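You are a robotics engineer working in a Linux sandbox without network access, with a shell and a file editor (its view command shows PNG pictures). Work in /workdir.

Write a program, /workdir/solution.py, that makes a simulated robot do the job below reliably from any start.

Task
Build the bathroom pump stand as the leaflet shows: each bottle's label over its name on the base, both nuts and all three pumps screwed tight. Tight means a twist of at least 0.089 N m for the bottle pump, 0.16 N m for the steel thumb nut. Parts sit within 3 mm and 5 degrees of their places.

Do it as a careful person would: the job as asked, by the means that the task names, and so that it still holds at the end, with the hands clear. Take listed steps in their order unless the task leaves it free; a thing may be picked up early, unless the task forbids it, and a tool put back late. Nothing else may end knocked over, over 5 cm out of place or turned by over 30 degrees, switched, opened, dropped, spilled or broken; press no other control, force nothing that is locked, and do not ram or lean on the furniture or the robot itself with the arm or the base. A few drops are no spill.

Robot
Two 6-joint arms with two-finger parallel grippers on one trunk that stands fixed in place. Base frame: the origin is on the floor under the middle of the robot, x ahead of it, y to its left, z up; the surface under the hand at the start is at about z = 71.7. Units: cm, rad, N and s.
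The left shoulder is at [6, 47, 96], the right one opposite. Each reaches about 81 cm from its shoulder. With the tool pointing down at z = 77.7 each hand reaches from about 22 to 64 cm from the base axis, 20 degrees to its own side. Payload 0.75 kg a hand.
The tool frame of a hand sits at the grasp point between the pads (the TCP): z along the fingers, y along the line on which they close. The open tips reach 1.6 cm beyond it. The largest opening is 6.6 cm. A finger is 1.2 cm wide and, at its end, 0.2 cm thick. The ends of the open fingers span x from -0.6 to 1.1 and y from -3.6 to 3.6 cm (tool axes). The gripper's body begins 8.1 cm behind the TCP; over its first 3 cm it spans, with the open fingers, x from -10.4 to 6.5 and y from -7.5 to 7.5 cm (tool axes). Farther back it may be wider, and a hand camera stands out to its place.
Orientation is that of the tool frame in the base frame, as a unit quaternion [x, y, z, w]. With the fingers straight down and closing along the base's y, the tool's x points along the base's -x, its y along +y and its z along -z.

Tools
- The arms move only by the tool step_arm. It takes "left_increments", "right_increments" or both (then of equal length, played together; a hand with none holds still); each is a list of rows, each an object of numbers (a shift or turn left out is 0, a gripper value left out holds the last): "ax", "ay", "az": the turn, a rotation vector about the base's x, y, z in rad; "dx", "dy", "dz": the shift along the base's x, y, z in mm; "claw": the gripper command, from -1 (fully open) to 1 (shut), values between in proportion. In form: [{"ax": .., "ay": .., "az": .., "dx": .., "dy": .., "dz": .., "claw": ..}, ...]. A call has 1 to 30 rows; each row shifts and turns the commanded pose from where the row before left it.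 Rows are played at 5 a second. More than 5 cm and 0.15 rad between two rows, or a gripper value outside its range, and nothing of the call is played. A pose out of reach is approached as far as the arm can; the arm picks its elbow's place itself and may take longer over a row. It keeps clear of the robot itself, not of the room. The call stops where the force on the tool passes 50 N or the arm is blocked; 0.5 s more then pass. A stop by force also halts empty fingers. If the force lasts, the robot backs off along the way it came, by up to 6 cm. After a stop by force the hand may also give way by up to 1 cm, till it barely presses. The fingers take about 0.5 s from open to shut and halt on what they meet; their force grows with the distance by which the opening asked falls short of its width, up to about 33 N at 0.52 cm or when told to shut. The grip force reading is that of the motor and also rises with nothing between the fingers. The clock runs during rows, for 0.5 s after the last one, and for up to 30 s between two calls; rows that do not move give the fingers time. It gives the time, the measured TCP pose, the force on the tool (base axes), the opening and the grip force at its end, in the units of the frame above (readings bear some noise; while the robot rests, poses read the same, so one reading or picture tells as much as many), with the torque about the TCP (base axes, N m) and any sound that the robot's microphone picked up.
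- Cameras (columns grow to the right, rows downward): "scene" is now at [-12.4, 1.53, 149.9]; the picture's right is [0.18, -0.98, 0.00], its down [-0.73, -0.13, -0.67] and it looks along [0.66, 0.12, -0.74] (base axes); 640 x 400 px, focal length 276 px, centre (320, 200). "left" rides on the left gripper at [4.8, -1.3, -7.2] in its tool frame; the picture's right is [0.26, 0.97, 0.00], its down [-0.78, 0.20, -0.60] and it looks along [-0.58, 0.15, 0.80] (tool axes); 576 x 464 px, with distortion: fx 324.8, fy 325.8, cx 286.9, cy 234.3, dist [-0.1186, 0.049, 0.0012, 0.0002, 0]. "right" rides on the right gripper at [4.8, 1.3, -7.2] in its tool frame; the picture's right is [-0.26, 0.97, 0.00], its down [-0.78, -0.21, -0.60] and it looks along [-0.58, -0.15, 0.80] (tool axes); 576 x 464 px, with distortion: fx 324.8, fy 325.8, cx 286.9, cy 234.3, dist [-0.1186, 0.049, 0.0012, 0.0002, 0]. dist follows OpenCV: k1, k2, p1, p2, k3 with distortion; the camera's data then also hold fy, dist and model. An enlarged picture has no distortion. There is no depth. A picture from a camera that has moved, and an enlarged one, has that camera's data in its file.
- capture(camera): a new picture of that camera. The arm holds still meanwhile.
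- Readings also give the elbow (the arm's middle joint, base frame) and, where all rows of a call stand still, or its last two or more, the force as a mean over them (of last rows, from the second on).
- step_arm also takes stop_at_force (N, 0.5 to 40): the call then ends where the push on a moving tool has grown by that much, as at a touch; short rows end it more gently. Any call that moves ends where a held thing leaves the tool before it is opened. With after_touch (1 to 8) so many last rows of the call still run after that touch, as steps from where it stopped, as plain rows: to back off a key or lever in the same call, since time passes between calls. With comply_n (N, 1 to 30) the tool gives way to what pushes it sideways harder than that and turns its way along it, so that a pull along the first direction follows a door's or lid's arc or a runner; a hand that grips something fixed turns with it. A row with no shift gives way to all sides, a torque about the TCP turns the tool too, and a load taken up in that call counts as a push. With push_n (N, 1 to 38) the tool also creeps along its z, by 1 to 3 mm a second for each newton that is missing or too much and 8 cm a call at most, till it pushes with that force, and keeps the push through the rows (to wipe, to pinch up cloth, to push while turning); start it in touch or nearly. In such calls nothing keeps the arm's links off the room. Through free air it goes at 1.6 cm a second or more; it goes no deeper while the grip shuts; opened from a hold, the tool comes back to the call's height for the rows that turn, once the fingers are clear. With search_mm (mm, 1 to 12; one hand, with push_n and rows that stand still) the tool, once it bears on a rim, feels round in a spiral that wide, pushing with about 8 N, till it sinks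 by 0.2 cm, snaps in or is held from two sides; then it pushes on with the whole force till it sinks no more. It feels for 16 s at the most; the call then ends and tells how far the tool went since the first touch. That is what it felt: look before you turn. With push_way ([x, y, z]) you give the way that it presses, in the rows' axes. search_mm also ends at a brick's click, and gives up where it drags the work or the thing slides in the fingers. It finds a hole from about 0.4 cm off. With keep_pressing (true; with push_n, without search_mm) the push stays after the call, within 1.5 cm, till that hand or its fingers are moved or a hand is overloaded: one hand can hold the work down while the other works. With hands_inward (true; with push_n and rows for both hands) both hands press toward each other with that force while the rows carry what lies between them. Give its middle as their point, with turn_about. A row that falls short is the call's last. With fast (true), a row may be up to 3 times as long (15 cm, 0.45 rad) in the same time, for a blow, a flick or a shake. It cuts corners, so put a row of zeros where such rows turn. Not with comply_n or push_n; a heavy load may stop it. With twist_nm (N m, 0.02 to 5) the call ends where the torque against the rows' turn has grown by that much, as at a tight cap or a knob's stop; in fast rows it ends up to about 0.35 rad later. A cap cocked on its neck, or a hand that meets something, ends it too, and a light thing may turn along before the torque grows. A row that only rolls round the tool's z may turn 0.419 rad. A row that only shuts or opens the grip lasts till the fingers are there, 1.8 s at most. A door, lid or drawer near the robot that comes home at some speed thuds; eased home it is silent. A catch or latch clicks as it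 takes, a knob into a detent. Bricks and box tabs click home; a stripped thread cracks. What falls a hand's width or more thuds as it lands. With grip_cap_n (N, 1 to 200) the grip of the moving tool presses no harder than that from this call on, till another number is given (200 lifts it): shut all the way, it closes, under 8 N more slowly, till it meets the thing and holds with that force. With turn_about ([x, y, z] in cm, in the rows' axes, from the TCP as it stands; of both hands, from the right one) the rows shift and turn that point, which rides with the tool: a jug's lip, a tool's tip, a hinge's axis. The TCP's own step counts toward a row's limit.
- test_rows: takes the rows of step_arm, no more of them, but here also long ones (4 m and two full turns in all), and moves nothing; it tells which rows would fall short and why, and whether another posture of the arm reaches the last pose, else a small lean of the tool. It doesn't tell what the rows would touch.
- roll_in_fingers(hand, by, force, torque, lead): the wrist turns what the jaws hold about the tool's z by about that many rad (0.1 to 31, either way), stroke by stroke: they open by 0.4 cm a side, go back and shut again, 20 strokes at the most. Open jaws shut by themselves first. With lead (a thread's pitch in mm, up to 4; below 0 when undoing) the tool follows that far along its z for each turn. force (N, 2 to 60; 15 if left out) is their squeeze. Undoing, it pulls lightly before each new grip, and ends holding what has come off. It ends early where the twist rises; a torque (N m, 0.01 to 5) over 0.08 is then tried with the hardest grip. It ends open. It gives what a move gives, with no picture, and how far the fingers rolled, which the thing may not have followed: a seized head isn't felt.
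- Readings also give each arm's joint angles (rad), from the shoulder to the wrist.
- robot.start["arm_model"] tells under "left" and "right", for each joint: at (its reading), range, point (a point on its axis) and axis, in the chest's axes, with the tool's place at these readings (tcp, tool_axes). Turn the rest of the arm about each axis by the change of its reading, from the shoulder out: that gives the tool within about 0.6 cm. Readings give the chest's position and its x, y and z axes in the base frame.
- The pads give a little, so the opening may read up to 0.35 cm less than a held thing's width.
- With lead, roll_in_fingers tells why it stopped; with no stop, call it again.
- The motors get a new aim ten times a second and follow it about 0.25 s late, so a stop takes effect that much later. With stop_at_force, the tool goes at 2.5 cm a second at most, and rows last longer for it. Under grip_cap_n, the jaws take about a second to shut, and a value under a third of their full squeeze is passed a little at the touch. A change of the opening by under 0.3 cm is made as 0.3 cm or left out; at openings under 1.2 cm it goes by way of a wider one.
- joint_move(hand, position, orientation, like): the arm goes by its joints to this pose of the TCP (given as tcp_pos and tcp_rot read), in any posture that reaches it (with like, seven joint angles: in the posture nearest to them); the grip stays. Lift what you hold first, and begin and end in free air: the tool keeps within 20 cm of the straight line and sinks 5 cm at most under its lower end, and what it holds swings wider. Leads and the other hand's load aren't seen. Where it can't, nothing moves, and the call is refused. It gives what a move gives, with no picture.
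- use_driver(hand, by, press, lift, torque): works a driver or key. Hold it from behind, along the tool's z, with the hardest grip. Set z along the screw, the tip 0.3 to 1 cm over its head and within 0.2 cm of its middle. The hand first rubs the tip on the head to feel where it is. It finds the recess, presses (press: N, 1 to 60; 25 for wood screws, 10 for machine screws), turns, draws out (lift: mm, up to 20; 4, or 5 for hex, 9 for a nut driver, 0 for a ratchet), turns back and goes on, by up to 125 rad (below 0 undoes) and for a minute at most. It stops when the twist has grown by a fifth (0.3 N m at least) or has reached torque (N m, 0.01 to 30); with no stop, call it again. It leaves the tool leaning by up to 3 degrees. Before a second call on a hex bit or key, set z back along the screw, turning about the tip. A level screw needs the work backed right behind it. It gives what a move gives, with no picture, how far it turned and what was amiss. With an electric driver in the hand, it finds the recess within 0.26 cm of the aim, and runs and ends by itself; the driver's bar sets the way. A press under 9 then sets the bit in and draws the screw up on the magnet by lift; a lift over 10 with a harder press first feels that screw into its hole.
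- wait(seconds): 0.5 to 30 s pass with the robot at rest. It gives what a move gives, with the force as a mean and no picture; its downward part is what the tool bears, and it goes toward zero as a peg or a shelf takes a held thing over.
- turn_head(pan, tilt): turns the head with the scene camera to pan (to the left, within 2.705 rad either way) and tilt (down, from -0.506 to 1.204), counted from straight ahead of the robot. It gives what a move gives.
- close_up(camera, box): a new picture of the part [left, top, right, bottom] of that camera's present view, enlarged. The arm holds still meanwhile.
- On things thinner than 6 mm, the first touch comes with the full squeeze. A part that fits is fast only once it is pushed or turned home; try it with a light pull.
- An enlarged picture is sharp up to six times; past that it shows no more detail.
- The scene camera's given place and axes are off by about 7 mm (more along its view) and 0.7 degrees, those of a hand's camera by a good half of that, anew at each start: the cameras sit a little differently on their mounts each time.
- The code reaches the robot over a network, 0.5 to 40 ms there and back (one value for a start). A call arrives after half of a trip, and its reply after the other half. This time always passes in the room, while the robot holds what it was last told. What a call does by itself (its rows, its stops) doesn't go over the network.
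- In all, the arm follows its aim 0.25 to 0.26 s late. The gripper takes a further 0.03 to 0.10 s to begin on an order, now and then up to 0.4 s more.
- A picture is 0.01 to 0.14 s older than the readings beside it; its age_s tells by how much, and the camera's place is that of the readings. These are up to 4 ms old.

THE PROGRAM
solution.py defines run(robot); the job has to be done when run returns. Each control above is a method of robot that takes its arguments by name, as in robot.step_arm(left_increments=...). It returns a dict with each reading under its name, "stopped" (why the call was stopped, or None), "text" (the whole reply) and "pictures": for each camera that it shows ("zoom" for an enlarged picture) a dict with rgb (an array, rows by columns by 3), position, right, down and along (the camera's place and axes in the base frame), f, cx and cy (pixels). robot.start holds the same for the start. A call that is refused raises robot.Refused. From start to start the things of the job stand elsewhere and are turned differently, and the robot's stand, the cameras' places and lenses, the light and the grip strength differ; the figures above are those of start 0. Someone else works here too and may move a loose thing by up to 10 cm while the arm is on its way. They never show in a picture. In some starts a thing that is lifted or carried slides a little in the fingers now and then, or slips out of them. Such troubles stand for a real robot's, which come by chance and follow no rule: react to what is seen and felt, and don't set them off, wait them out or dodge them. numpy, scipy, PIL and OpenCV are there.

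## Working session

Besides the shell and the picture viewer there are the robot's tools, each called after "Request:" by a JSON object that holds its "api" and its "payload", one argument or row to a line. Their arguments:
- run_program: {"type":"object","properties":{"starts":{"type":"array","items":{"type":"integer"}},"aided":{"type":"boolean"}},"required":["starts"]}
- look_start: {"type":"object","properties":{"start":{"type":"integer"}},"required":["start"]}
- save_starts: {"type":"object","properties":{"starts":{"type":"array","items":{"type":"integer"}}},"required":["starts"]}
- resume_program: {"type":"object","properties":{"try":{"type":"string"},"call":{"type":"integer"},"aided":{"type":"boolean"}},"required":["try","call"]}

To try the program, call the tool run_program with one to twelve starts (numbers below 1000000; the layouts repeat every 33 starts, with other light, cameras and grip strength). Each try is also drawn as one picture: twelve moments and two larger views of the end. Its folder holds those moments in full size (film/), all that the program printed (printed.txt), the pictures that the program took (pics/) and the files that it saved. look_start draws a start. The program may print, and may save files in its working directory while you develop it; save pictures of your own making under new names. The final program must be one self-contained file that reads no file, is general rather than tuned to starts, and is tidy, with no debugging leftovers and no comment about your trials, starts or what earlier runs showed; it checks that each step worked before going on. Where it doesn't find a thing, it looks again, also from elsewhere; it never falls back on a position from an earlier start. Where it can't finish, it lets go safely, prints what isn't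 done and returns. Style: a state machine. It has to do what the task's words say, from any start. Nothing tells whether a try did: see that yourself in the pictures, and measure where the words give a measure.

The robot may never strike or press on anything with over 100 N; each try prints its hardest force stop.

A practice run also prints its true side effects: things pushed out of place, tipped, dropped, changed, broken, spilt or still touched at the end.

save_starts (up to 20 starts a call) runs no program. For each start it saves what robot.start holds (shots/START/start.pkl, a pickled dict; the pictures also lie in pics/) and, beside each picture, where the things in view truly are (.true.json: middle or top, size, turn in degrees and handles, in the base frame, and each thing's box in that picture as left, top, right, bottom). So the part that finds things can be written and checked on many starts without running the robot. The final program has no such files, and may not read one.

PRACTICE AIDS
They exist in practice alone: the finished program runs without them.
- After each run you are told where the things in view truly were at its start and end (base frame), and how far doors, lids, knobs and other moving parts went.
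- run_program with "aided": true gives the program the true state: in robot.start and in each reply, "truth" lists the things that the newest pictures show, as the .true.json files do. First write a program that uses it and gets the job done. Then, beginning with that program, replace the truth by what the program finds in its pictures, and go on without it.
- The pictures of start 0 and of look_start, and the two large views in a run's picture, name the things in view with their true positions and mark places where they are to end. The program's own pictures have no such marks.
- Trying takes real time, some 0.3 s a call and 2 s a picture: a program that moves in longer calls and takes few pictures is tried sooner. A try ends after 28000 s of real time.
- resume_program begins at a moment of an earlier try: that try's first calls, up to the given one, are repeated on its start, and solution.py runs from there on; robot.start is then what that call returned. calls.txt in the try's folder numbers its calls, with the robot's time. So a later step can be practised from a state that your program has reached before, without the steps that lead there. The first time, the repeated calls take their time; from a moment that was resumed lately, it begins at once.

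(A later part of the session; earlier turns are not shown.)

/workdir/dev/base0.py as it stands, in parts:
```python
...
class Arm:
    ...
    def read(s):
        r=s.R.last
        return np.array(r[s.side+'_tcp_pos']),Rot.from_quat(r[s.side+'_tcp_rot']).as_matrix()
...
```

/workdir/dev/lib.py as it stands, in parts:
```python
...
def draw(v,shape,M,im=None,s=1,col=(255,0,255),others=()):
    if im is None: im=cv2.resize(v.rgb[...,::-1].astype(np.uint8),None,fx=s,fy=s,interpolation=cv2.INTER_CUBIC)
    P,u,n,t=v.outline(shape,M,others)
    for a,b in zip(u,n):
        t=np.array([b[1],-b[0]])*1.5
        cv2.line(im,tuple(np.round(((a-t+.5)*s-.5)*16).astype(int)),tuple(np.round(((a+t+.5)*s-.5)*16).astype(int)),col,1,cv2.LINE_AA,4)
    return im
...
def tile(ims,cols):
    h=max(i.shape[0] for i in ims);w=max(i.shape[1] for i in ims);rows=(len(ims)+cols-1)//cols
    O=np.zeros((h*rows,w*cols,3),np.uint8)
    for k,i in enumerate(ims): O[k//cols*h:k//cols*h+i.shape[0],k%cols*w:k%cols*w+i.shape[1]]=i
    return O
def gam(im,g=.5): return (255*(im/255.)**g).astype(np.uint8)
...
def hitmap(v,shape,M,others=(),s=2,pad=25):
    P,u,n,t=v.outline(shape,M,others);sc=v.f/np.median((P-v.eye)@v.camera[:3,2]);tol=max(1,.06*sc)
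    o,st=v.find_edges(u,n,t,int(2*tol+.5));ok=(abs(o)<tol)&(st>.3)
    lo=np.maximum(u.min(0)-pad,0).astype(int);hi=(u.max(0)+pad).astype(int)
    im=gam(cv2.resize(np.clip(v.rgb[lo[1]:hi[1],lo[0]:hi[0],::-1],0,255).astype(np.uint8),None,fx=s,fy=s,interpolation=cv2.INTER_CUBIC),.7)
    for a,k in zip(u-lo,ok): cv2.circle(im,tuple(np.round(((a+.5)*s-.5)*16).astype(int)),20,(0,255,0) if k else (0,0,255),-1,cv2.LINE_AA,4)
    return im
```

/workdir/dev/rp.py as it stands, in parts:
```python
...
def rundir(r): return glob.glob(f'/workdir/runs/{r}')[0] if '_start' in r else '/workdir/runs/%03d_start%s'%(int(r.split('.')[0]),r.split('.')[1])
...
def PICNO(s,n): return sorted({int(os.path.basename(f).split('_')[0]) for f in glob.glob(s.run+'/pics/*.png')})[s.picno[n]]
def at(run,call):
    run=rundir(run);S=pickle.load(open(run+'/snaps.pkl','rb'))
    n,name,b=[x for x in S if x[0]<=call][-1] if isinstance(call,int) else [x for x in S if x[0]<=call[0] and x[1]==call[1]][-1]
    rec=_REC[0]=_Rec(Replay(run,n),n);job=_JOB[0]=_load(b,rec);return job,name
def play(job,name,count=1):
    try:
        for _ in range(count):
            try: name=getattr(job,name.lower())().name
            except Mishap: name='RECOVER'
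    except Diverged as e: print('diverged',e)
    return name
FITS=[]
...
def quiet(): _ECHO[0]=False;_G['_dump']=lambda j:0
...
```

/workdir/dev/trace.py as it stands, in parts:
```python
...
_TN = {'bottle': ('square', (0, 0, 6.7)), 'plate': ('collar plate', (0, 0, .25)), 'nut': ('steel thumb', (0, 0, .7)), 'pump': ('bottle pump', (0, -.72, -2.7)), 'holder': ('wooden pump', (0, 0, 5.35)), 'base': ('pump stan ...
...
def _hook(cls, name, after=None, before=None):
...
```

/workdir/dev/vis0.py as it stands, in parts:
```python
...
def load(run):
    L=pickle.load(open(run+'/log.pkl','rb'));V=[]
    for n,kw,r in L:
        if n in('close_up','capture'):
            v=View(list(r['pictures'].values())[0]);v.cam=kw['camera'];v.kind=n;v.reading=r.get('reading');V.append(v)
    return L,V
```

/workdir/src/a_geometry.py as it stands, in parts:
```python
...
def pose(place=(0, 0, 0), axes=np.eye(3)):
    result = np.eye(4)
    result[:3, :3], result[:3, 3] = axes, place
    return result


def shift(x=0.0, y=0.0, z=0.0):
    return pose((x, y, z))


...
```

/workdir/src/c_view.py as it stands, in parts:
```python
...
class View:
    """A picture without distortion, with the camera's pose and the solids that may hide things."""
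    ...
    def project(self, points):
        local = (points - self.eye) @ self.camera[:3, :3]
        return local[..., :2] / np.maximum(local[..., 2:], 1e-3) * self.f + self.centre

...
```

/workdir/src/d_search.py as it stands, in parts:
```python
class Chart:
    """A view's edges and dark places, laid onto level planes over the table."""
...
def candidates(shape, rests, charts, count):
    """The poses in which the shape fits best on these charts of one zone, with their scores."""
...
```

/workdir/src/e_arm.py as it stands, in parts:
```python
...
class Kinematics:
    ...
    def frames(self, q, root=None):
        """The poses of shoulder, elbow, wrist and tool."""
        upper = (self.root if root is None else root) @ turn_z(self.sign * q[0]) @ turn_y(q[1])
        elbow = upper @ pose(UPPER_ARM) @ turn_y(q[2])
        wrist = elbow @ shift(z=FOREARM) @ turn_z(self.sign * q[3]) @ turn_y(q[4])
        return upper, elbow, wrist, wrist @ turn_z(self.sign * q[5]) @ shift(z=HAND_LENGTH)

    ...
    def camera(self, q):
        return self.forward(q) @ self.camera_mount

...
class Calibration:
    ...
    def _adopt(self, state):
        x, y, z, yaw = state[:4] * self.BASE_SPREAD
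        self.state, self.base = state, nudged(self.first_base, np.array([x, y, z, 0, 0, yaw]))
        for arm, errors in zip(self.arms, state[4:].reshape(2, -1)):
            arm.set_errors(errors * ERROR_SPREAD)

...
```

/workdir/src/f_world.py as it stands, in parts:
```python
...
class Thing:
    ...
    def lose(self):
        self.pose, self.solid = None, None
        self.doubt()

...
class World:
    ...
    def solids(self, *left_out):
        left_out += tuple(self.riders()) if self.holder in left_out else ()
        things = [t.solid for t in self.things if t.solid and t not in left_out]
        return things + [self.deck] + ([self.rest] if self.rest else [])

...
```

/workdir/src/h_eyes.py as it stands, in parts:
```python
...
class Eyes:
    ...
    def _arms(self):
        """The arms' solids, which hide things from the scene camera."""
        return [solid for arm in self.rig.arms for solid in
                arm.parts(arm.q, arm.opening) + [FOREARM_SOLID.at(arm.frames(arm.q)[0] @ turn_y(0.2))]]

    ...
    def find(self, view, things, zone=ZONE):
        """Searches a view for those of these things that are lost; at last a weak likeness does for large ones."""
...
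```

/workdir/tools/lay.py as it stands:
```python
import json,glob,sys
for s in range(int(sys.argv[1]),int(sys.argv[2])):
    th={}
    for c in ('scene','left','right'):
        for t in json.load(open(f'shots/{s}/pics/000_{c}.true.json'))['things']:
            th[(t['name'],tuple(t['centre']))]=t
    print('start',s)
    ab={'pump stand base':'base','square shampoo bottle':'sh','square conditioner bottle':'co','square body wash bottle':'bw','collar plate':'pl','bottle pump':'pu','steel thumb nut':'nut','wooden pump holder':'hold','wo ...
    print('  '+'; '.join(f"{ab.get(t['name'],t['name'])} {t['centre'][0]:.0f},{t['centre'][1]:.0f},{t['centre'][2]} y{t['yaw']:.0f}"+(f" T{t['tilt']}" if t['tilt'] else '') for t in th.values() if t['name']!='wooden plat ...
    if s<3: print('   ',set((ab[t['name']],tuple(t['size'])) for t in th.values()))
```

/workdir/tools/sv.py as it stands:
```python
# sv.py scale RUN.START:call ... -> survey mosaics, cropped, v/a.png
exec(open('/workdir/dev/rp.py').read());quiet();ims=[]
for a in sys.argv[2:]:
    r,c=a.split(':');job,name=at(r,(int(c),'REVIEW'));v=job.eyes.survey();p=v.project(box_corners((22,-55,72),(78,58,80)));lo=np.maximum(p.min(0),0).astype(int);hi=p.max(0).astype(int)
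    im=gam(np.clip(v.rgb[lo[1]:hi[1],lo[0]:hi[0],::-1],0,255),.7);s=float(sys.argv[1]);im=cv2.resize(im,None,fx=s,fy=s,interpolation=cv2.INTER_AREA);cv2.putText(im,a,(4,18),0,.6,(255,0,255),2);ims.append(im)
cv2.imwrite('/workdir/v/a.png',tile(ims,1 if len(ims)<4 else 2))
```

```bash
cd /workdir && cat dev/lib.py | head -80; cat dev/f_1.py; python3 tools/lay.py 14 15
```

```text
import glob,pickle,sys,os,time,json
for _f in sorted(glob.glob('/workdir/src/*.py')): exec(compile(open(_f).read(),_f,'exec'))
np.set_printoptions(precision=3,suppress=True,linewidth=220)
def draw(v,shape,M,im=None,s=1,col=(255,0,255),others=()):
    if im is None: im=cv2.resize(v.rgb[...,::-1].astype(np.uint8),None,fx=s,fy=s,interpolation=cv2.INTER_CUBIC)
    P,u,n,t=v.outline(shape,M,others)
    for a,b in zip(u,n):
        t=np.array([b[1],-b[0]])*1.5
        cv2.line(im,tuple(np.round(((a-t+.5)*s-.5)*16).astype(int)),tuple(np.round(((a+t+.5)*s-.5)*16).astype(int)),col,1,cv2.LINE_AA,4)
    return im
def dots(v,P,im=None,s=1,col=(255,0,255)):
    if im is None: im=cv2.resize(v.rgb[...,::-1].astype(np.uint8),None,fx=s,fy=s,interpolation=cv2.INTER_CUBIC)
    for a in v.project(P):
        if abs(a).max()<5000: cv2.circle(im,tuple(np.round(((a+.5)*s-.5)*16).astype(int)),12,col,-1,cv2.LINE_AA,4)
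    return im
def tile(ims,cols):
    h=max(i.shape[0] for i in ims);w=max(i.shape[1] for i in ims);rows=(len(ims)+cols-1)//cols
    O=np.zeros((h*rows,w*cols,3),np.uint8)
    for k,i in enumerate(ims): O[k//cols*h:k//cols*h+i.shape[0],k%cols*w:k%cols*w+i.shape[1]]=i
    return O
def gam(im,g=.5): return (255*(im/255.)**g).astype(np.uint8)
def truth_pose(t):
    return pose(t['centre'])@turn_z(rad(t['yaw']))
def hitmap(v,shape,M,others=(),s=2,pad=25):
    P,u,n,t=v.outline(shape,M,others);sc=v.f/np.median((P-v.eye)@v.camera[:3,2]);tol=max(1,.06*sc)
    o,st=v.find_edges(u,n,t,int(2*tol+.5));ok=(abs(o)<tol)&(st>.3)
    lo=np.maximum(u.min(0)-pad,0).astype(int);hi=(u.max(0)+pad).astype(int)
    im=gam(cv2.resize(np.clip(v.rgb[lo[1]:hi[1],lo[0]:hi[0],::-1],0,255).astype(np.uint8),None,fx=s,fy=s,interpolation=cv2.INTER_CUBIC),.7)
    for a,k in zip(u-lo,ok): cv2.circle(im,tuple(np.round(((a+.5)*s-.5)*16).astype(int)),20,(0,255,0) if k else (0,0,255),-1,cv2.LINE_AA,4)
    return im
__name__='x';exec(open('/workdir/dev/sv.py').read())
class FR:
    def __init__(s,st): s.start=st
for s in map(int,sys.argv[1:]):
    V,T,L=survey(s);rig=Rig(FR(L[0][2]));rig.reply=[r for n,kw,r in L if 'left_tcp_pos' in r][-1];W=World(rig.arms[0].shoulder[2]);W.table=foot(T['base'][0])[2,3]
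    P=Planner(rig.arms,W);E=Eyes(rig,W,Driver(rig,P));v=mosaic(s)[0];v.screens=E._arms();rg=np.random.default_rng(s+int(os.environ.get('SEED',0)));B=foot(T['base'][0]);G=nudged(B,np.r_[0,0,0,rg.normal(0,.007,3)])@inv(B);v.camera=G@v.camera;t0=time.time();E.find(v,W.things);out=[]
    for group,keys,c in((W.nuts,['nut'],(0,0,.7)),(W.pumps,['pu'],(0,-.72,-2.7)),(W.bottles,['sh','co','bw'],(0,0,6.7)),([W.plate],['pl'],(0,0,.25)),([W.holder],['hold'],(0,0,5.35)),([W.base],['base'],(0,0,6.9)),([W.leaflet],['leaf'],(0,0,13.3))):
        C=[t['centre'] for k in keys for t in T.get(k,[])];F=[put(t.pose,c) for t in group if t.solid]
        for t in group:
            if t.solid:
                f=Fit(t.kind.sketch,t.pose,[v],UPRIGHT,.2,W.solids(t));p=put(t.pose,c)
                if min([9]+[norm(p-x) for x in C])>1.8: out.append(f'EXTRA {t.kind.name} {p.round()} q{f.quality:.2f} n{f.count}')
                elif f.quality<t.kind.quality+.08: out.append(f'{t.kind.name}{f.quality:.2f}')
        out+=[f'MISS {keys[0]} {x}' for x in C if min([9]+[norm(p-x) for p in F])>1.8]
    print(s,f'{time.time()-t0:.0f}s',sum(t.pose is None for t in W.things),'lost','; '.join(out))
    if os.environ.get('SHOW'):
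        im=v.rgb[...,::-1].astype(np.uint8).copy()
        for t in W.things:
            if t.solid: draw(v,t.kind.sketch,t.pose,im)
        IMS=globals().get('IMS',[])+[im]+[tile([hitmap(v,BOTTLE,t.pose,W.solids(t),3,10) for t in W.bottles if t.solid],3)];cv2.imwrite('/workdir/v/a.png',tile(IMS,1))
start 14
  base 30,10,79.6 y95; sh 24,30,79.4 y-6; co 41,48,79.4 y86; bw 43,25,79.4 y-119; pl 43,5,74.5 y-68; pu 40,-25,74.0 y-143 T84; pu 37,-12,75.5 y-21 T100; pu 42,-18,75.0 y-175 T90; nut 37,-18,73.4 y152; nut 36,-6,73.4 y-22; hold 44,-23,78.1 y-97; leaf 69,7,85.9 y-87
```

```bash
cd /workdir && cat > /tmp/t1.py <<'E'
exec(open('/workdir/dev/rp.py').read());quiet()
job,name=at('33.14',(45,'REVIEW'));play(job,name)
W=job.world;E=job.eyes;v=E.overview
for t in W.things: print(t.name,None if t.pose is None else t.pose[:3,3].round(1))
im=gam(np.clip(v.rgb[...,::-1],0,255).astype(np.uint8),.7)
p=v.project(np.array([42,-18,75.])).astype(int)
s=3
im=cv2.resize(im,None,fx=s,fy=s,interpolation=cv2.INTER_CUBIC)
raw=im.copy()
for t in W.things:
    if t.solid: draw(v,t.kind.sketch,t.pose,im,s,(255,0,255),W.solids(t))
c=lambda im:im[s*(p[1]-130):s*(p[1]+130),s*(p[0]-130):s*(p[0]+130)]
cv2.imwrite('/workdir/v/a.png',np.hstack([c(raw),c(im)]))
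E
python3 /tmp/t1.py
```

```text
leaflet [68.9  6.6 73.1]
holder [ 44.  -23.7  72.9]
base [29.7 10.2 72.7]
body wash bottle [41.1 47.9 72.8]
conditioner bottle [42.7 25.1 72.7]
shampoo bottle [24.2 29.8 72.7]
plate [43.   4.8 74.3]
nut [35.2 -6.9 72.7]
nut [ 36.1 -18.5  72.7]
pump [ 37.7 -10.9  74.8]
pump None
pump None
```

View /workdir/v/a.png

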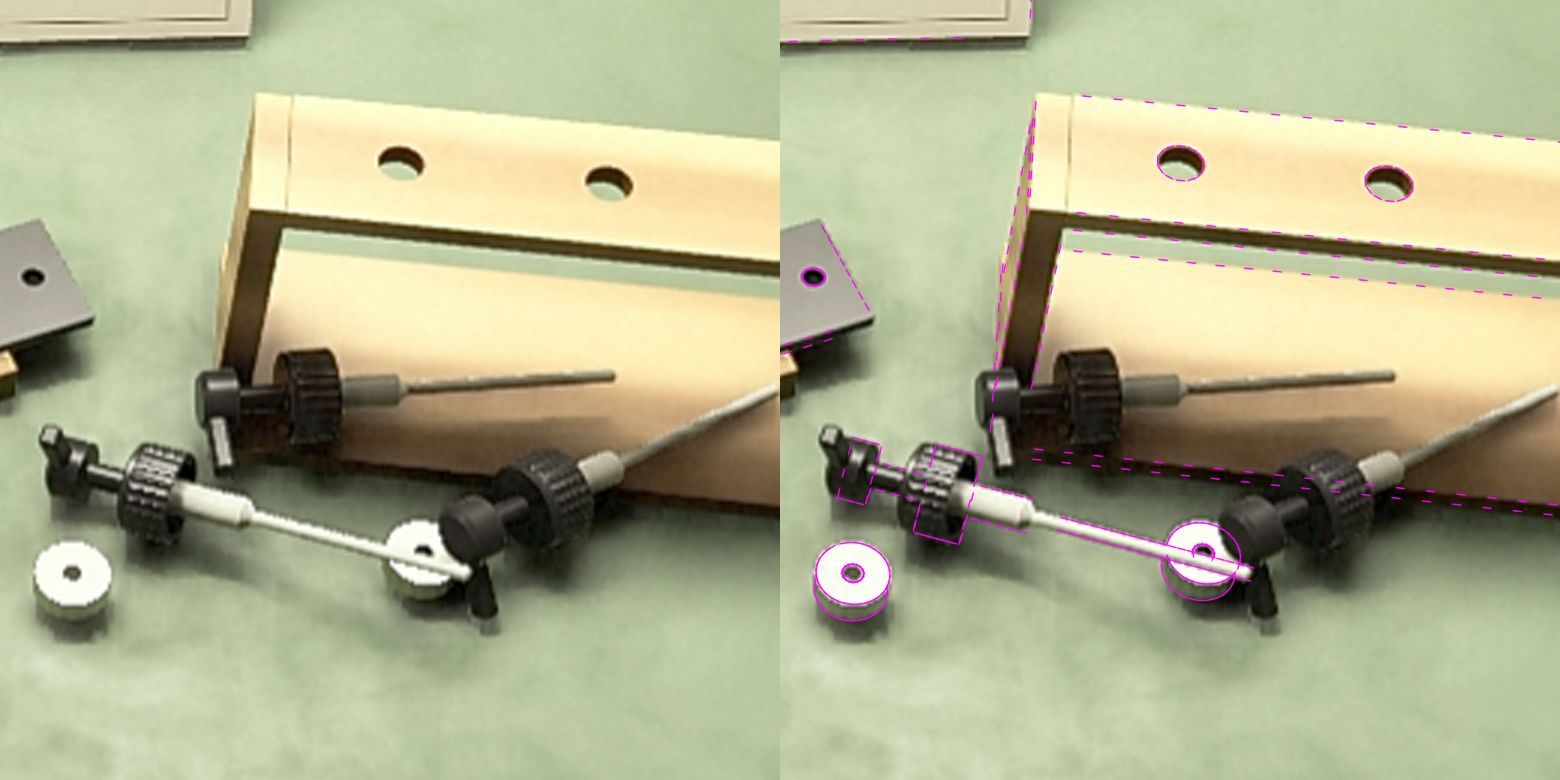

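```bash
cd /workdir && cat dev/trace.py; nproc; free -g; du -sh runs
```

```text
import pickle as _pk, time as _time, traceback as _tb, sys as _sys, io as _io, zlib as _zl, base64 as _b64, types as _ty
np.set_printoptions(precision=2, suppress=True, linewidth=220)
_G = globals(); _OUT = []; _REC = [None]; _ECHO = [False]
def _log(*a):
    r = _REC[0]; s = f'{r.n:4d} {r.clock:6.0f} ' if r else ''
    s += ' '.join(str(x) for x in a); _OUT.append(s)
    if _ECHO[0]: print(s)
def _strip(r):
    r = dict(r); r['pictures'] = {k: {a: b for a, b in p.items() if a != 'rgb'} for k, p in r.get('pictures', {}).items()}; return r
class _Rec:
    def __init__(s, robot, n=0):
        s.r = robot; s.log = []; s.Refused = robot.Refused; s.start = robot.start; s.n = n; s.clock = robot.start.get('clock', 0); s.truth = []
    def __getattr__(s, name):
        if name.startswith('_'): raise AttributeError(name)
        def f(**kw):
            try: r = getattr(s.r, name)(**kw)
            except s.Refused as e:
                s.log.append((s.n, name, kw, str(e))); raise
            s.n += 1; s.clock = r.get('clock', s.clock); s.log.append((s.n, name, kw, _strip(r)))
            if r.get('pictures') and 'truth' in r: s.truth = r['truth']
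            return r
        return f
def _anything(where): return True
class _P(_pk.Pickler):
    def persistent_id(s, o):
        if isinstance(o, _Rec): return ('r', '')
        if isinstance(o, Kind): return ('k', o.name)
        if isinstance(o, State): return ('s', o.name)
        if isinstance(o, View): return ('v', (o.camera.tolist(),))
        if isinstance(o, (type, Shape)) and id(o) in s.names: return ('g', s.names[id(o)])
        if isinstance(o, functools.partial) or isinstance(o, _ty.FunctionType) and o.__globals__ is _G: return ('g', '_anything')
        if isinstance(o, np.ndarray) and o.ndim == 3 and o.size > 400000: return ('z', o.shape)
class _U(_pk.Unpickler):
    def persistent_load(s, k):
        a, b = k
        if a == 'v': return View(dict(rgb=np.zeros((4, 4, 3)), f=1, cx=0, cy=0), np.array(b[0]))
        return s.robot if a == 'r' else KINDS[b] if a == 'k' else State[b] if a == 's' else np.zeros(b, np.uint8) if a == 'z' else _G[b]
def _dump(job):
    f = _io.BytesIO(); p = _P(f); p.names = {id(v): k for k, v in _G.items() if isinstance(v, Shape) or isinstance(v, type) and v.__module__ in (_G['__name__'], '__main__', 'builtins') and not hasattr(__import__('builtins'), k)}
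    p.dump(job); return _zl.compress(f.getvalue(), 1)
def _load(b, robot):
    u = _U(_io.BytesIO(_zl.decompress(b))); u.robot = robot; return u.load()
def _nm(t):
    if t is None: return '-'
    W = _JOB[0].world; L = W.nuts if t in W.nuts else W.pumps if t in W.pumps else None
    return t.name.split()[0] + (str(L.index(t)) if L else '')
def _ps(m):
    if m is None: return 'None'
    tilt = np.degrees(np.arccos(np.clip(m[2, 2], -1, 1)))
    return f'({m[0,3]:.2f},{m[1,3]:.2f},{m[2,3]:.2f} y{np.degrees(heading(m[:3, 0] if tilt < 45 else m[:3, 2])):.1f} t{tilt:.1f})'
def _ds(a, b):
    d = difference(a, b); return f'd[{d[0]:.2f} {d[1]:.2f} {d[2]:.2f}|' + ' '.join(f'{x:.1f}' for x in np.degrees(d[3:])) + ']'
def _vs(v):
    if v is None: return '-'
    z = (v.where @ v.grasp.tool)[:3, 2]
    return f"{v.arm.side[0]} w{v.grasp.width:.1f} t{np.degrees(np.arccos(np.clip(-z[2],-1,1))):.0f} o{v.opening-v.grasp.width:.1f} c{v.cost:.1f}" + (f' slot{v.slot[0,3]:.0f}' if v.slot is not None else f" @{v.where[0,3]:.0f},{v.where[1,3]:.0f}")
_TN = {'bottle': ('square', (0, 0, 6.7)), 'plate': ('collar plate', (0, 0, .25)), 'nut': ('steel thumb', (0, 0, .7)), 'pump': ('bottle pump', (0, -.72, -2.7)), 'holder': ('wooden pump', (0, 0, 5.35)), 'base': ('pump stand base', (0, 0, 6.9)), 'leaflet': ('pump stand leaf', (0, 0, 13.3))}
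def _err(t):
    if t is None or t.pose is None or not _REC[0]: return ''
    key, c = _TN[t.kind.name]; c = put(t.pose, c); L = [x for x in _REC[0].truth if x['name'].startswith(key)]
    if not L: return ''
    x = min(L, key=lambda x: norm(c - x['centre'])); return f"ERR{c - x['centre']} y{x['yaw']:.0f} t{x['tilt']}"
_JOB = [None]
def _hook(cls, name, after=None, before=None):
    if not hasattr(cls, name): return
    old = getattr(cls, name)
    def new(*a, **k):
        t0 = _time.process_time(); memo = before(*a, **k) if before else None
        r = old(*a, **k)
        if after:
            try: s = after(r, memo, *a, **k)
            except Exception as e: s = 'hookfail ' + repr(e)
            dt = _time.process_time() - t0
            if s: _log(' ' + name.strip('_').replace('init', ''), s, f'cpu{dt:.0f}' if dt > 3 else '')
        return r
    setattr(cls, name, new)
_SH = {id(v): k for k, v in _G.items() if isinstance(v, Shape)}
def _fit(r, m, f, shape, guess, views, *a, **k):
    who = _sys._getframe(2).f_code.co_name
    if who not in ('_search', 'refitted', '<listcomp>', '<genexpr>', 'review') and shape is not HOLDER: return f'fit<{who}> {_SH.get(id(shape), "")} q{f.quality:.2f} n{f.count} {_ds(f.pose, guess)}'
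_hook(Fit, '__init__', _fit)
def _world(*a, **k): return ' '.join(f'{_nm(t)}' + ('?' if t.pose is None else f'({t.pose[0,3]:.0f},{t.pose[1,3]:.0f})') for t in _JOB[0].world.things if t.slot is None)
_hook(Eyes, 'find', _world)
_hook(Eyes, 'examine', lambda r, m, s, t, *a, **k: f'{_nm(t)} {_ps(t.pose)} {_err(t)} w{t.warmth:.2f} front{t.front_known}')
_hook(Eyes, 'adjust', lambda r, m, s, t, *a, **k: f'{_nm(t)} {r} {_ps(t.pose)} {_err(t)}' if t.pose is not m else '', lambda s, t, *a, **k: t.pose)
_hook(Eyes, 'see_load', lambda r, m, s, arm, *a, **k: f'{_ps(arm.load.thing.pose)} {_err(arm.load.thing)} open{arm.opening}')
_hook(Eyes, 'see_stand', lambda r, m, s, *a, **k: f'{_ps(s.world.base.pose)} {_err(s.world.base)} drift{s.drift.nudge[[0,1,2]]} {np.degrees(s.drift.nudge[5]):.2f}')
_hook(Eyes, '_fit_mounted', lambda r, m, s, t, *a, **k: f'{_nm(t)} ' + (_ps(inv(s.world.base.last_pose) @ r) if r is not None else 'None') + _rel(t, a[0]))
def _rel(t, guess):
    if not _REC[0]: return ''
    key, c = _TN[t.kind.name]; L = [x for x in _REC[0].truth if x['name'].startswith(key)]; B = [x for x in _REC[0].truth if x['name'].startswith('pump stand base')]
    if not (L and B): return ''
    x = min(L, key=lambda x: norm(put(guess, c) - x['centre'])); return f" TRUE z{x['centre'][2] - c[2] - B[0]['foot_top_z'][0]:.1f} y{wrap(x['yaw'] - B[0]['yaw'], 360):.0f} t{x['tilt']}"
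_hook(Job, '_lower', lambda r, m, s, end, h: f'to {h:.2f} at {r:.2f}')
_hook(Job, '_screw', lambda r, m, s, *a: f'{r[0]:.2f} {r[1]} total {s.thing.twisted:.1f} tight {s.thing.tight} idle {s.place.arm.idle_torque:.3f}')
_hook(Eyes, 'calibrate', lambda r, m, s: f'{r} {_ps(s.world.base.pose)} {_err(s.world.base)} pockets {np.array(s.world.pockets)} scene {_ds(s.scene_error, EYE)}')
_hook(Calibration, 'update', lambda r, m, s: f'{norm(s.misfits(), axis=1).round(1)}' if len(s.sights) % 8 == 0 else '')
_hook(Planner, 'route', lambda r, m, s, t, bearer=None, aside=None, bold=False, **k: f'{_nm(t)} {"held " * bool(bearer)}{"aside " * bool(aside)}{"bold " * bool(bold)}' + (f'{_vs(r[0])} -> {_vs(r[1])}' if r else 'None'))
_hook(Planner, 'blockers', lambda r, m, s, t, *a, **k: f'{_nm(t)}: {[_nm(x) for x in r]}')
_hook(Planner, 'stroke', lambda r, m, s, t, *a: f'{_nm(t)} ' + (f'{_vs(r[0])} {np.array(r[1])} for {np.array(a[1])}' if r else 'None'))
_hook(Arm, 'steer', lambda r, m, s, held, target, *a, **k: f'{_REC[0].n - m} steps, miss {_ds(s.tool @ held, target)}', lambda *a, **k: _REC[0].n)
_hook(Arm, 'press', lambda r, m, s, held, target, *a, **k: f'miss {_ds(s.tool @ held, target)} F{s.rig.reply[s.side + "_wrist_force"]}')
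_hook(Arm, 'set_opening', lambda r, m, s, w, **k: f'{s.side} {w:.1f} -> {s.opening} grip{s.rig.reply[s.side + "_grip_force"]}' if w == 0 else '')
_hook(Arm, 'twist', lambda r, m, s, held, angle, *a, **k: f'{angle:.2f} torque {r:.2f} z{(s.tool @ held)[2,3]:.2f}')
_hook(Job, '_feel_in', lambda r, m, s, *a: f'{r:.2f} ' + s.rig.reply['text'][:160].replace('\n', ' '))
_SNAPS = []; _STOP = _G.get('STOP', None)
class _Halt(BaseException): pass
def _state(name):
    old = getattr(Job, name.lower())
    def new(job):
        rec = _REC[0]
        if _STOP and _STOP(job, name, rec): raise _Halt()
        if rec and not _ECHO[0]: _SNAPS.append((rec.n, name, _dump(job)))
        _log(name, _nm(job.thing)); t0 = _time.process_time()
        try: return old(job)
        except Exception as e:
            _log('!!', name, _nm(job.thing), repr(e)[:200], '@', '<'.join(f.name for f in _tb.extract_tb(e.__traceback__)[:0:-1] if f.name != 'new')); raise
    setattr(Job, name.lower(), new)
for _s in State:
    if _s.name != 'END': _state(_s.name)
def run(robot):
    rec = _REC[0] = _Rec(robot); t0 = _time.process_time(); say = print
    _G['print'] = lambda *a: _log('PRINT', *a)
    try:
        if 'SNAP' in _G:
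            rec.n, name, blob = _pk.loads(_zl.decompress(_b64.b64decode(SNAP)))
            job = _JOB[0] = _load(blob, rec)
            if 'PATCH' in _G: name = PATCH(job) or name
            job.run(State[name])
        else:
            job = _JOB[0] = Job(rec); job.run()
    except _Halt: _log('HALT')
    except BaseException: _log('!! CRASH', _tb.format_exc()); say(_tb.format_exc()[-700:])
    finally:
        _G['print'] = say
        open('trace.txt', 'w').write('\n'.join(_OUT) + '\n'); _pk.dump((rec.start, rec.log), open('log.pkl', 'wb')); _pk.dump(_SNAPS, open('snaps.pkl', 'wb'))
        say(f'calls {rec.n} clock {rec.clock:.0f} cpu {_time.process_time() - t0:.0f} mishaps {sum("!!" in l for l in _OUT)}', _OUT[-1][12:300])
2
               total        used        free      shared  buff/cache   available
Mem:               3           0           2           0           0           3
Swap:              0           0           0
5.1G	runs
```

```bash
cd /workdir && cat > dev/f_2.py <<'E'
# offline: first review of recorded runs vs truth.  f_2.py RUN.START ...
exec(open('/workdir/dev/rp.py').read());quiet()
def truths(rec,upto):
    T={}
    for r in [rec.start]+[x[3] for x in rec.all if x[0]<=upto and not isinstance(x[3],str)]:
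        for x in r.get('truth',[]):
            k=next((k for k,(n,c) in _TN.items() if x['name'].startswith(n)),None)
            if k and not any(norm(np.subtract(x['centre'],y))<1 for y in T.get(k,[])): T.setdefault(k,[]).append(x['centre'])
    return T
def report(W,T,v):
    out=[]
    for k,(n,c) in _TN.items():
        if k=='leaflet': continue
        F=[put(t.pose,c) for t in W.things if t.solid and t.kind.name==k]
        for t in W.things:
            if t.solid and t.kind.name==k:
                f=Fit(t.kind.sketch,t.pose,[v],UPRIGHT,.2,W.solids(t));p=put(t.pose,c)
                if min([9]+[norm(p-x) for x in T.get(k,[])])>2.2: out.append(f'EXTRA {k} {p.round()} q{f.quality:.2f} n{f.count}')
                elif f.quality<t.kind.quality+.06: out.append(f'{k}{f.quality:.2f}')
        out+=[f'MISS {k} {x}' for x in T.get(k,[]) if min([9]+[norm(p-x) for p in F])>2.2]
    return '; '.join(out)
if sys.argv[0].endswith('f_2.py'):
  IMS=[]
  for r in sys.argv[1:]:
    S=pickle.load(open(rundir(r)+'/snaps.pkl','rb'));n=next(x[0] for x in S if x[1]=='REVIEW');del S
    job,name=at(r,(n,'REVIEW'));t0=time.time();play(job,name);W=job.world;v=job.eyes.overview;FITS.clear()
    T=truths(_REC[0].r,n+60);print(r,f'{time.time()-t0:.0f}s',sum(t.pose is None for t in W.things),'lost',report(W,T,v),flush=True)
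    if os.environ.get('SHOW'):
        im=gam(np.clip(v.rgb[...,::-1],0,255).astype(np.uint8),.7)
        for t in W.nuts+W.pumps:
            if t.solid: draw(v,t.kind.sketch,t.pose,im,1,(255,0,255),W.solids(t))
        p=v.project(np.mean(T['pump'],0)).astype(int);IMS.append(im[max(p[1]-170,0):p[1]+170,max(p[0]-230,0):p[0]+230]);cv2.imwrite('/workdir/v/%s.png'%os.environ['SHOW'],tile(IMS,3))
E
cat > tools/f2.sh <<'E'
export OMP_NUM_THREADS=1; (SHOW=a python3 dev/f_2.py 34.1 34.2 34.4 34.6 34.8 34.11 34.17 34.18 33.9 > /tmp/a.txt 2>&1 &  SHOW=b python3 dev/f_2.py 33.7 33.13 33.14 33.15 33.16 33.2 33.6 32.0 > /tmp/b.txt 2>&1; wait); cat /tmp/a.txt /tmp/b.txt
E
ls runs | grep -E '^0(28|29|3[0-2])' | tr '\n' ' '; time sh tools/f2.sh
```

```text
028_start10 028_start3 029_start10 029_start3 030_start10 030_start3 031_start0 031_start10 031_start12 031_start3 032_start0 032_start10 032_start12 032_start19 032_start3 032_start5 34.1 6s 0 lost MISS bottle [37.9, 14.7, 80.8]; MISS bottle [27.6, 16.4, 82.6]; nut0.77; pump0.62
34.2 5s 0 lost pump0.62; EXTRA pump [32. -2. 74.] q0.58 n98; MISS pump [49.1, -52.3, 73.2]
34.4 5s 0 lost MISS pump [37.9, -3.2, 88.7]; MISS pump [36.0, -14.5, 76.0]; MISS pump [36.2, -14.8, 73.5]
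34.6 5s 0 lost MISS bottle [29.1, 12.5, 82.3]; MISS bottle [40.9, 2.0, 83.4]; pump0.63
34.8 6s 1 lost MISS bottle [58.4, 31.6, 82.8]; MISS bottle [42.5, 12.5, 84.4]; MISS pump [52.0, -49.7, 74.1]
34.11 6s 1 lost MISS bottle [24.9, 19.2, 94.2]; MISS pump [70.1, -34.0, 74.2]
34.17 6s 2 lost nut0.76; MISS pump [58.4, -26.3, 73.5]; MISS pump [47.8, 3.7, 72.7]
34.18 7s 2 lost MISS nut [70.9, -28.4, 72.0]; MISS pump [69.3, -20.9, 72.5]
33.9 8s 2 lost nut0.76; MISS nut [30.4, -11.4, 72.0]; MISS pump [58.2, -32.1, 72.8]
33.7 6s 1 lost MISS nut [32.1, -15.8, 72.6]
33.13 7s 2 lost nut0.76; MISS nut [22.6, 1.4, 73.1]; MISS pump [50.2, -17.5, 74.7]
33.14 7s 2 lost nut0.79; pump0.59; MISS pump [39.7, -25.1, 74.0]; MISS pump [42.0, -18.0, 75.0]
33.15 6s 0 lost EXTRA pump [62. 16. 73.] q0.56 n100; MISS pump [55.3, -24.9, 72.6]
33.16 7s 1 lost EXTRA nut [26.  8. 73.] q0.76 n41; MISS nut [61.2, -21.8, 73.0]; MISS pump [60.1, -14.2, 73.8]
33.2 5s 0 lost MISS bottle [34.6, 19.8, 81.4]; MISS bottle [34.7, 0.0, 83.3]; MISS bottle [35.1, 0.3, 82.2]; pump0.60
33.6 5s 0 lost MISS bottle [29.1, 12.5, 82.1]; MISS bottle [41.1, 2.0, 84.4]
32.0 6s 2 lost MISS bottle [28.3, 34.4, 81.6]; MISS bottle [29.2, 13.8, 83.3]; MISS pump [57.9, -25.5, 74.0]; MISS pump [56.2, -11.7, 73.1]
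real	0m58.757s
user	1m49.815s
sys	0m0.898s
```

View /workdir/v/b.png

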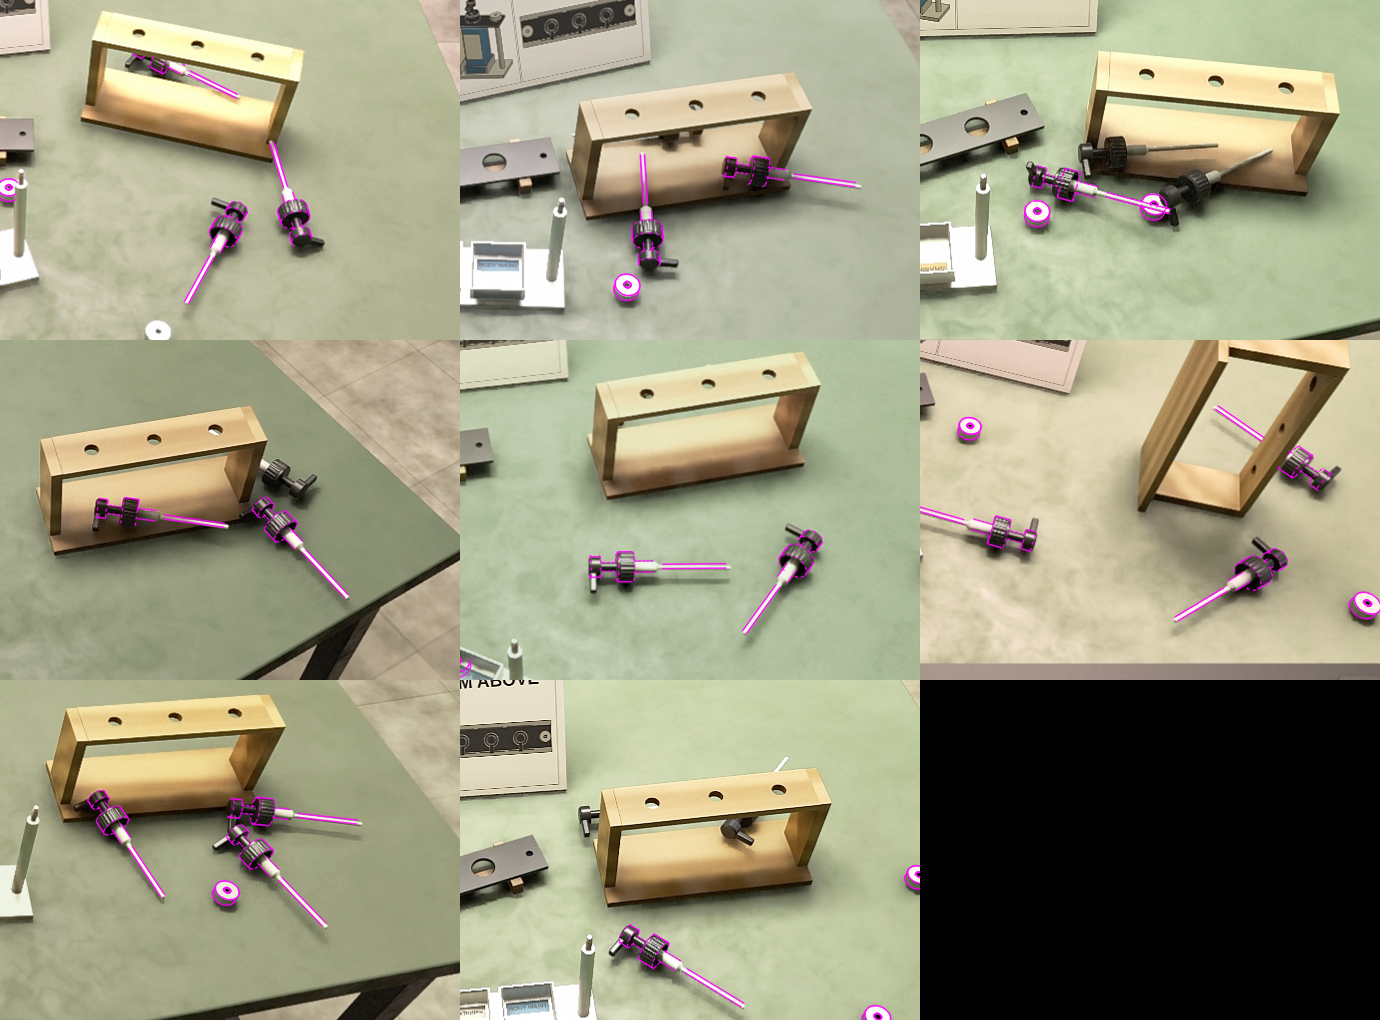

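```bash
cd /workdir && sed -i 's/n+60)/n+8)/' dev/f_2.py && cat > /tmp/t2.py <<'E'
exec(open('/workdir/dev/f_2.py').read())
D=[]
for r in '34.1 34.2 34.4 34.6 34.8 34.11 34.17 34.18 33.9 33.7 33.13 33.14 33.15 33.16 32.0 32.3 32.5 32.10 32.12 32.19'.split():
    S=pickle.load(open(rundir(r)+'/snaps.pkl','rb'));n=next(x[0] for x in S if x[1]=='REVIEW');del S
    job,name=at(r,(n,'REVIEW'));play(job,name);W=job.world;v=job.eyes.overview;FITS.clear()
    T=truths(_REC[0].r,n+8)
    for t in W.nuts+W.pumps: t.lose();t.last_pose=None
    D.append((r,cv2.imencode('.png',np.clip(v.rgb,0,255).astype(np.uint8))[1],v.f,v.centre,v.camera,T,n,[t.pose for t in W.things],W.table))
pickle.dump(D,open('/workdir/dev/surveys.pkl','wb'))
E
time python3 /tmp/t2.py; ls -la dev/surveys.pkl
cat > dev/f_3.py <<'E'
# cached first surveys: for r,job,v,T in cases(): ...
exec(open('/workdir/dev/f_2.py').read())
def cases(names=None):
    for r,png,f,c,cam,T,n,poses,table in pickle.load(open('/workdir/dev/surveys.pkl','rb')):
        if names and r not in names: continue
        job,name=at(r,(n,'REVIEW'));W=job.world
        for t,p in zip(W.things,poses):
            if p is not None: job.eyes._adopt(t,p)
        v=View(dict(rgb=cv2.imdecode(png,1),f=f,cx=c[0]+.5,cy=c[1]+.5),cam,job.eyes._arms());FITS.clear()
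        yield r,job,v,T
if sys.argv[0].endswith('f_3.py'):
    for r,job,v,T in cases(sys.argv[1:]):
        t0=time.time();job.eyes.find(v,job.world.things);print(r,f'{time.time()-t0:.0f}s',report(job.world,T,v),flush=True)
E
cat > tools/f3.sh <<'E'
export OMP_NUM_THREADS=1; (python3 dev/f_3.py 34.1 34.2 34.4 34.6 34.8 34.11 34.17 34.18 33.9 33.7 > /tmp/a.txt 2>&1 &  python3 dev/f_3.py 33.13 33.14 33.15 33.16 32.0 32.3 32.5 32.10 32.12 32.19 > /tmp/b.txt 2>&1; wait); cat /tmp/a.txt /tmp/b.txt
E
cat > /tmp/t3.py <<'E'
exec(open('/workdir/dev/f_3.py').read())
ims=[]
for r,job,v,T in cases():
    W=job.world
    for c in T['nut']:
        ch=Chart(v,(np.array(c[:2])-4,np.array(c[:2])+4),W.table,W.solids());C=candidates(NUT,[EYE],[ch],1)
        g=C[0][1] if C else shift(c[0],c[1],W.table)
        f=Fit(NUT,g,[v],UPRIGHT,.5,W.solids())
        if f.count<3: print(r,c,'hidden');continue
        im=hitmap(v,NUT,f.pose,W.solids(),4,6);cv2.putText(im,f'{r} {C[0][0] if C else 0:.2f} {f.quality:.2f}',(2,12),0,.42,(255,0,0),1);ims.append(im)
cv2.imwrite('/workdir/v/a.png',tile(ims,8))
E
python3 /tmp/t3.py
```

```text
-rw-r--r-- 1 agent agent 25526188 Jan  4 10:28 dev/surveys.pkl
real	2m8.165s
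user	2m23.935s
sys	0m1.600s
```

View /workdir/v/a.png

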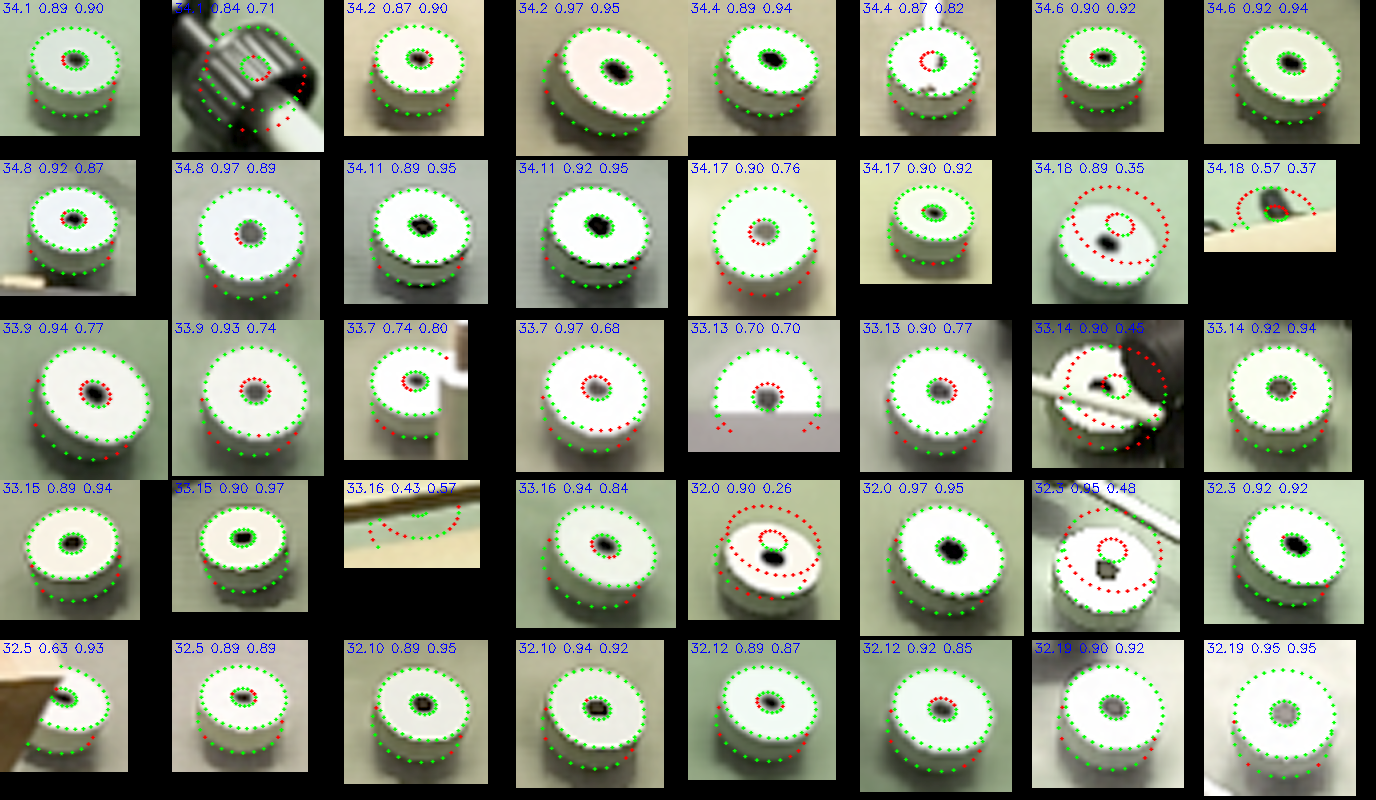

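```bash
cd /workdir && sed -n '/^class Shape/,$p' src/a_geometry.py; sed -n '/def clashes/,/^$/p;/def hides/,/^$/p' src/a_geometry.py
```

```text
class Shape:
    """A thing's form: convex pieces, and samples of the edges that it shows in pictures.

    A sample's tone is 1 where the thing is brighter than what lies beyond the edge, -1 where
    it is darker, and 0 where it may be either. dark holds places that always look dark.
    """

    def __init__(self, step=0.6):
        self.pieces, self.rows, self.step, self.dark = [], [], step, np.zeros((0, 3))

    @classmethod
    def joined(cls, members):
        """One shape out of several, each given with its pose."""
        result = cls(1.5)
        for shape, where in members:
            place, along, outward, rest = np.split(shape.table, (3, 6, 9), axis=1)
            result.pieces += [put(where, piece) for piece in shape.pieces]
            result.rows += list(np.c_[put(where, place), along @ where[:3, :3].T, outward @ where[:3, :3].T, rest])
        return result

    def box(self, low, high):
        self.pieces.append(box_corners(low, high))

    def cylinder(self, x, y, low, high, radius, count=12):
        self.pieces.append(np.vstack([disc_corners(x, y, z, radius, count) for z in (low, high)]))

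    def line(self, a, b, outward, count, tone=0, radius=0.0):
        a, b = np.array(a, float), np.array(b, float)
        for t in 0.05 + 0.9 * (np.arange(count) + 0.5) / count:
            self.rows.append(np.r_[a + t * (b - a), unit(b - a), outward, radius, tone])

    def frame(self, x, y, z, half_x, half_y, count_x, count_y, tone=0):
        for s in (-1, 1):
            edge_x, edge_y = x + s * half_x, y + s * half_y
            self.line((x - half_x, edge_y, z), (x + half_x, edge_y, z), (0, s, 0), count_x, tone)
            self.line((edge_x, y - half_y, z), (edge_x, y + half_y, z), (s, 0, 0), count_y, tone)

    def ring(self, x, y, z, radius, count, tone=0):
        for u, v, _ in disc_corners(0, 0, 0, 1, count):
            self.rows.append(np.r_[x + radius * u, y + radius * v, z, -v, u, 0, u, v, 0, 0, tone])

    def rod(self, a, b, radius, count, tone=0):
        """The two outlines of a round rod, which depend on where it is seen from."""
        for s in (-1, 1):
            self.line(a, b, (0, 0, 0), count, tone, s * radius)

    def solid(self):
        return Solid.around(self.pieces, self.step)

    def table(self):
        return np.array(self.rows)

    def edges(self, eye):
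        """Place, direction, outward direction and tone of the samples that face this eye."""
        place, along, outward, radius, tone = np.split(self.table, (3, 6, 9, 10), axis=1)
        sight = eye - place
        sight -= along * (sight * along).sum(1, keepdims=True)
        sine = np.clip(radius / (norm(sight, axis=1, keepdims=True) + 1e-9), -1, 1)
        side = np.cross(along, unit(sight))
        place = place + radius * (unit(sight) * sine + side * np.sqrt(1 - sine ** 2))
        shown = ~self.solid.hides(place, eye)
        return place[shown], along[shown], (outward + side * np.sign(radius))[shown], tone[shown, 0]

    def outline(self, where, camera):
        """Place, slope of the sight line, outward normal and tone of the samples facing a camera."""
        place, along, outward, tone = self.edges(put(inv(where), camera[:3, 3]))
        seen = inv(camera) @ where
        local, along, outward = put(seen, place), along @ seen[:3, :3].T, outward @ seen[:3, :3].T
        slope = local[:, :2] / np.maximum(local[:, 2:], 1e-3)
        tangent = along[:, :2] - slope * along[:, 2:]
        normal = unit(tangent[:, ::-1] * (1, -1))
        lean = ((outward[:, :2] - slope * outward[:, 2:]) * normal).sum(1, keepdims=True)
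        keep = norm(tangent, axis=1) > 0.2
        return put(where, place[keep]), slope[keep], np.where(lean < 0, -normal, normal)[keep], tone[keep]
    def clashes(self, other):
        """Tells whether two solids lie deeper in each other than errors of sight can explain."""
        return min(*self.distance(other.cores), *other.distance(self.cores)) < -0.35 or self.gap(other, 0) < -0.7

    def hides(self, points, eye, shrink=0.04):
        """Tells for each point whether the solid lies between it and the eye."""
        start = self.planes[:, :3] @ points.T + self.planes[:, 3:] + shrink
        end = self.planes[:, :3] @ eye[:, None] + self.planes[:, 3:] + shrink
        falls = start > end
        crossing = start / np.where(falls, start - end, start - end - 1e-9)
        enter = np.maximum.reduceat(np.where(falls, crossing, 0), self.starts)
        leave = np.minimum.reduceat(np.where(falls, 1, crossing), self.starts)
        return (np.maximum(enter, 0) < np.minimum(leave, 1)).any(0)
```

```bash
cd /workdir && cat > /tmp/t4.py <<'E'
# dataset of hand views before any move
exec(open('/workdir/dev/f_2.py').read())
D=[];V=[]
_hook(Eyes,'hand',lambda r,m,*a,**k: V.append(r))
for r in '34.1 34.2 34.4 34.6 34.8 34.11 34.17 34.18 33.9 33.7 33.13 33.14 33.15 33.16 32.0 32.3 32.5 32.10 32.12 32.19'.split():
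    S=[x[:2] for x in pickle.load(open(rundir(r)+'/snaps.pkl','rb'))];g=next((x[0] for x in S if x[1]=='GRASP'),S[-1][0]);n0=next(x[0] for x in S if x[1]=='REVIEW')
    job,_=at(r,g);W=job.world;rp=_REC[0].r;T=truths(rp,n0+8);E=job.eyes;items=[];last=None
    for n,name,kw,rep in rp.all:
        if isinstance(rep,str): continue
        if 'left_tcp_pos' in rep: last=rep
        if n0<n<=g and name=='close_up' and kw['camera']!='scene':
            job.rig.reply=last;arm=next(a for a in job.rig.arms if a.side==kw['camera'])
            items.append((n,[x[1] for x in S if x[0]<n][-1],f'{rp.run}/pics/{PICNO(rp,n):03d}_zoom.png',rep['pictures']['zoom'],arm.camera(arm.q),arm.frames(arm.q),arm.tool,arm.opening))
    D.append((r,n0,items,T,[t.pose for t in W.things]));print(r,len(items),sum(i[1]=='EXPLORE' for i in items),end='; ')
pickle.dump(D,open('/workdir/dev/hands.pkl','wb'))
E
python3 /tmp/t4.py; sed -n '/^class Rig/,/^class /p' src/e_arm.py | head -60; sed -n '/def parts/,/^$/p' src/e_arm.py
```

```text
34.1 20 0; 34.2 22 0; 34.4 20 0; 34.6 20 0; 34.8 21 1; 34.11 21 1; 34.17 22 2; 34.18 21 1; 33.9 28 8; 33.7 26 6; 33.13 27 5; 33.14 29 8; 33.15 33 8; 33.16 34 8; 32.0 21 1; 32.3 20 0; 32.5 22 0; 32.10 21 1; 32.12 21 1; 32.19 21 0; class Rig:
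    """The robot, its last readings and its two arms."""

    def __init__(self, robot):
        self.robot, self.reply = robot, robot.start
        self.arms = [Arm(self, "left"), Arm(self, "right")]

    def call(self, name, **arguments):
        reply = getattr(self.robot, name)(**arguments)
        if "left_tcp_pos" in reply:
            self.reply = reply
        return reply


class Calibration:
    def parts(self, q, opening):
        """The solids of fingers, palm and forearm."""
        _, elbow, _, tool = self.frames(q)
        return [fingers_solid(round(opening, 1)).at(tool), PALM.at(tool), FOREARM_SOLID.at(elbow)]
```

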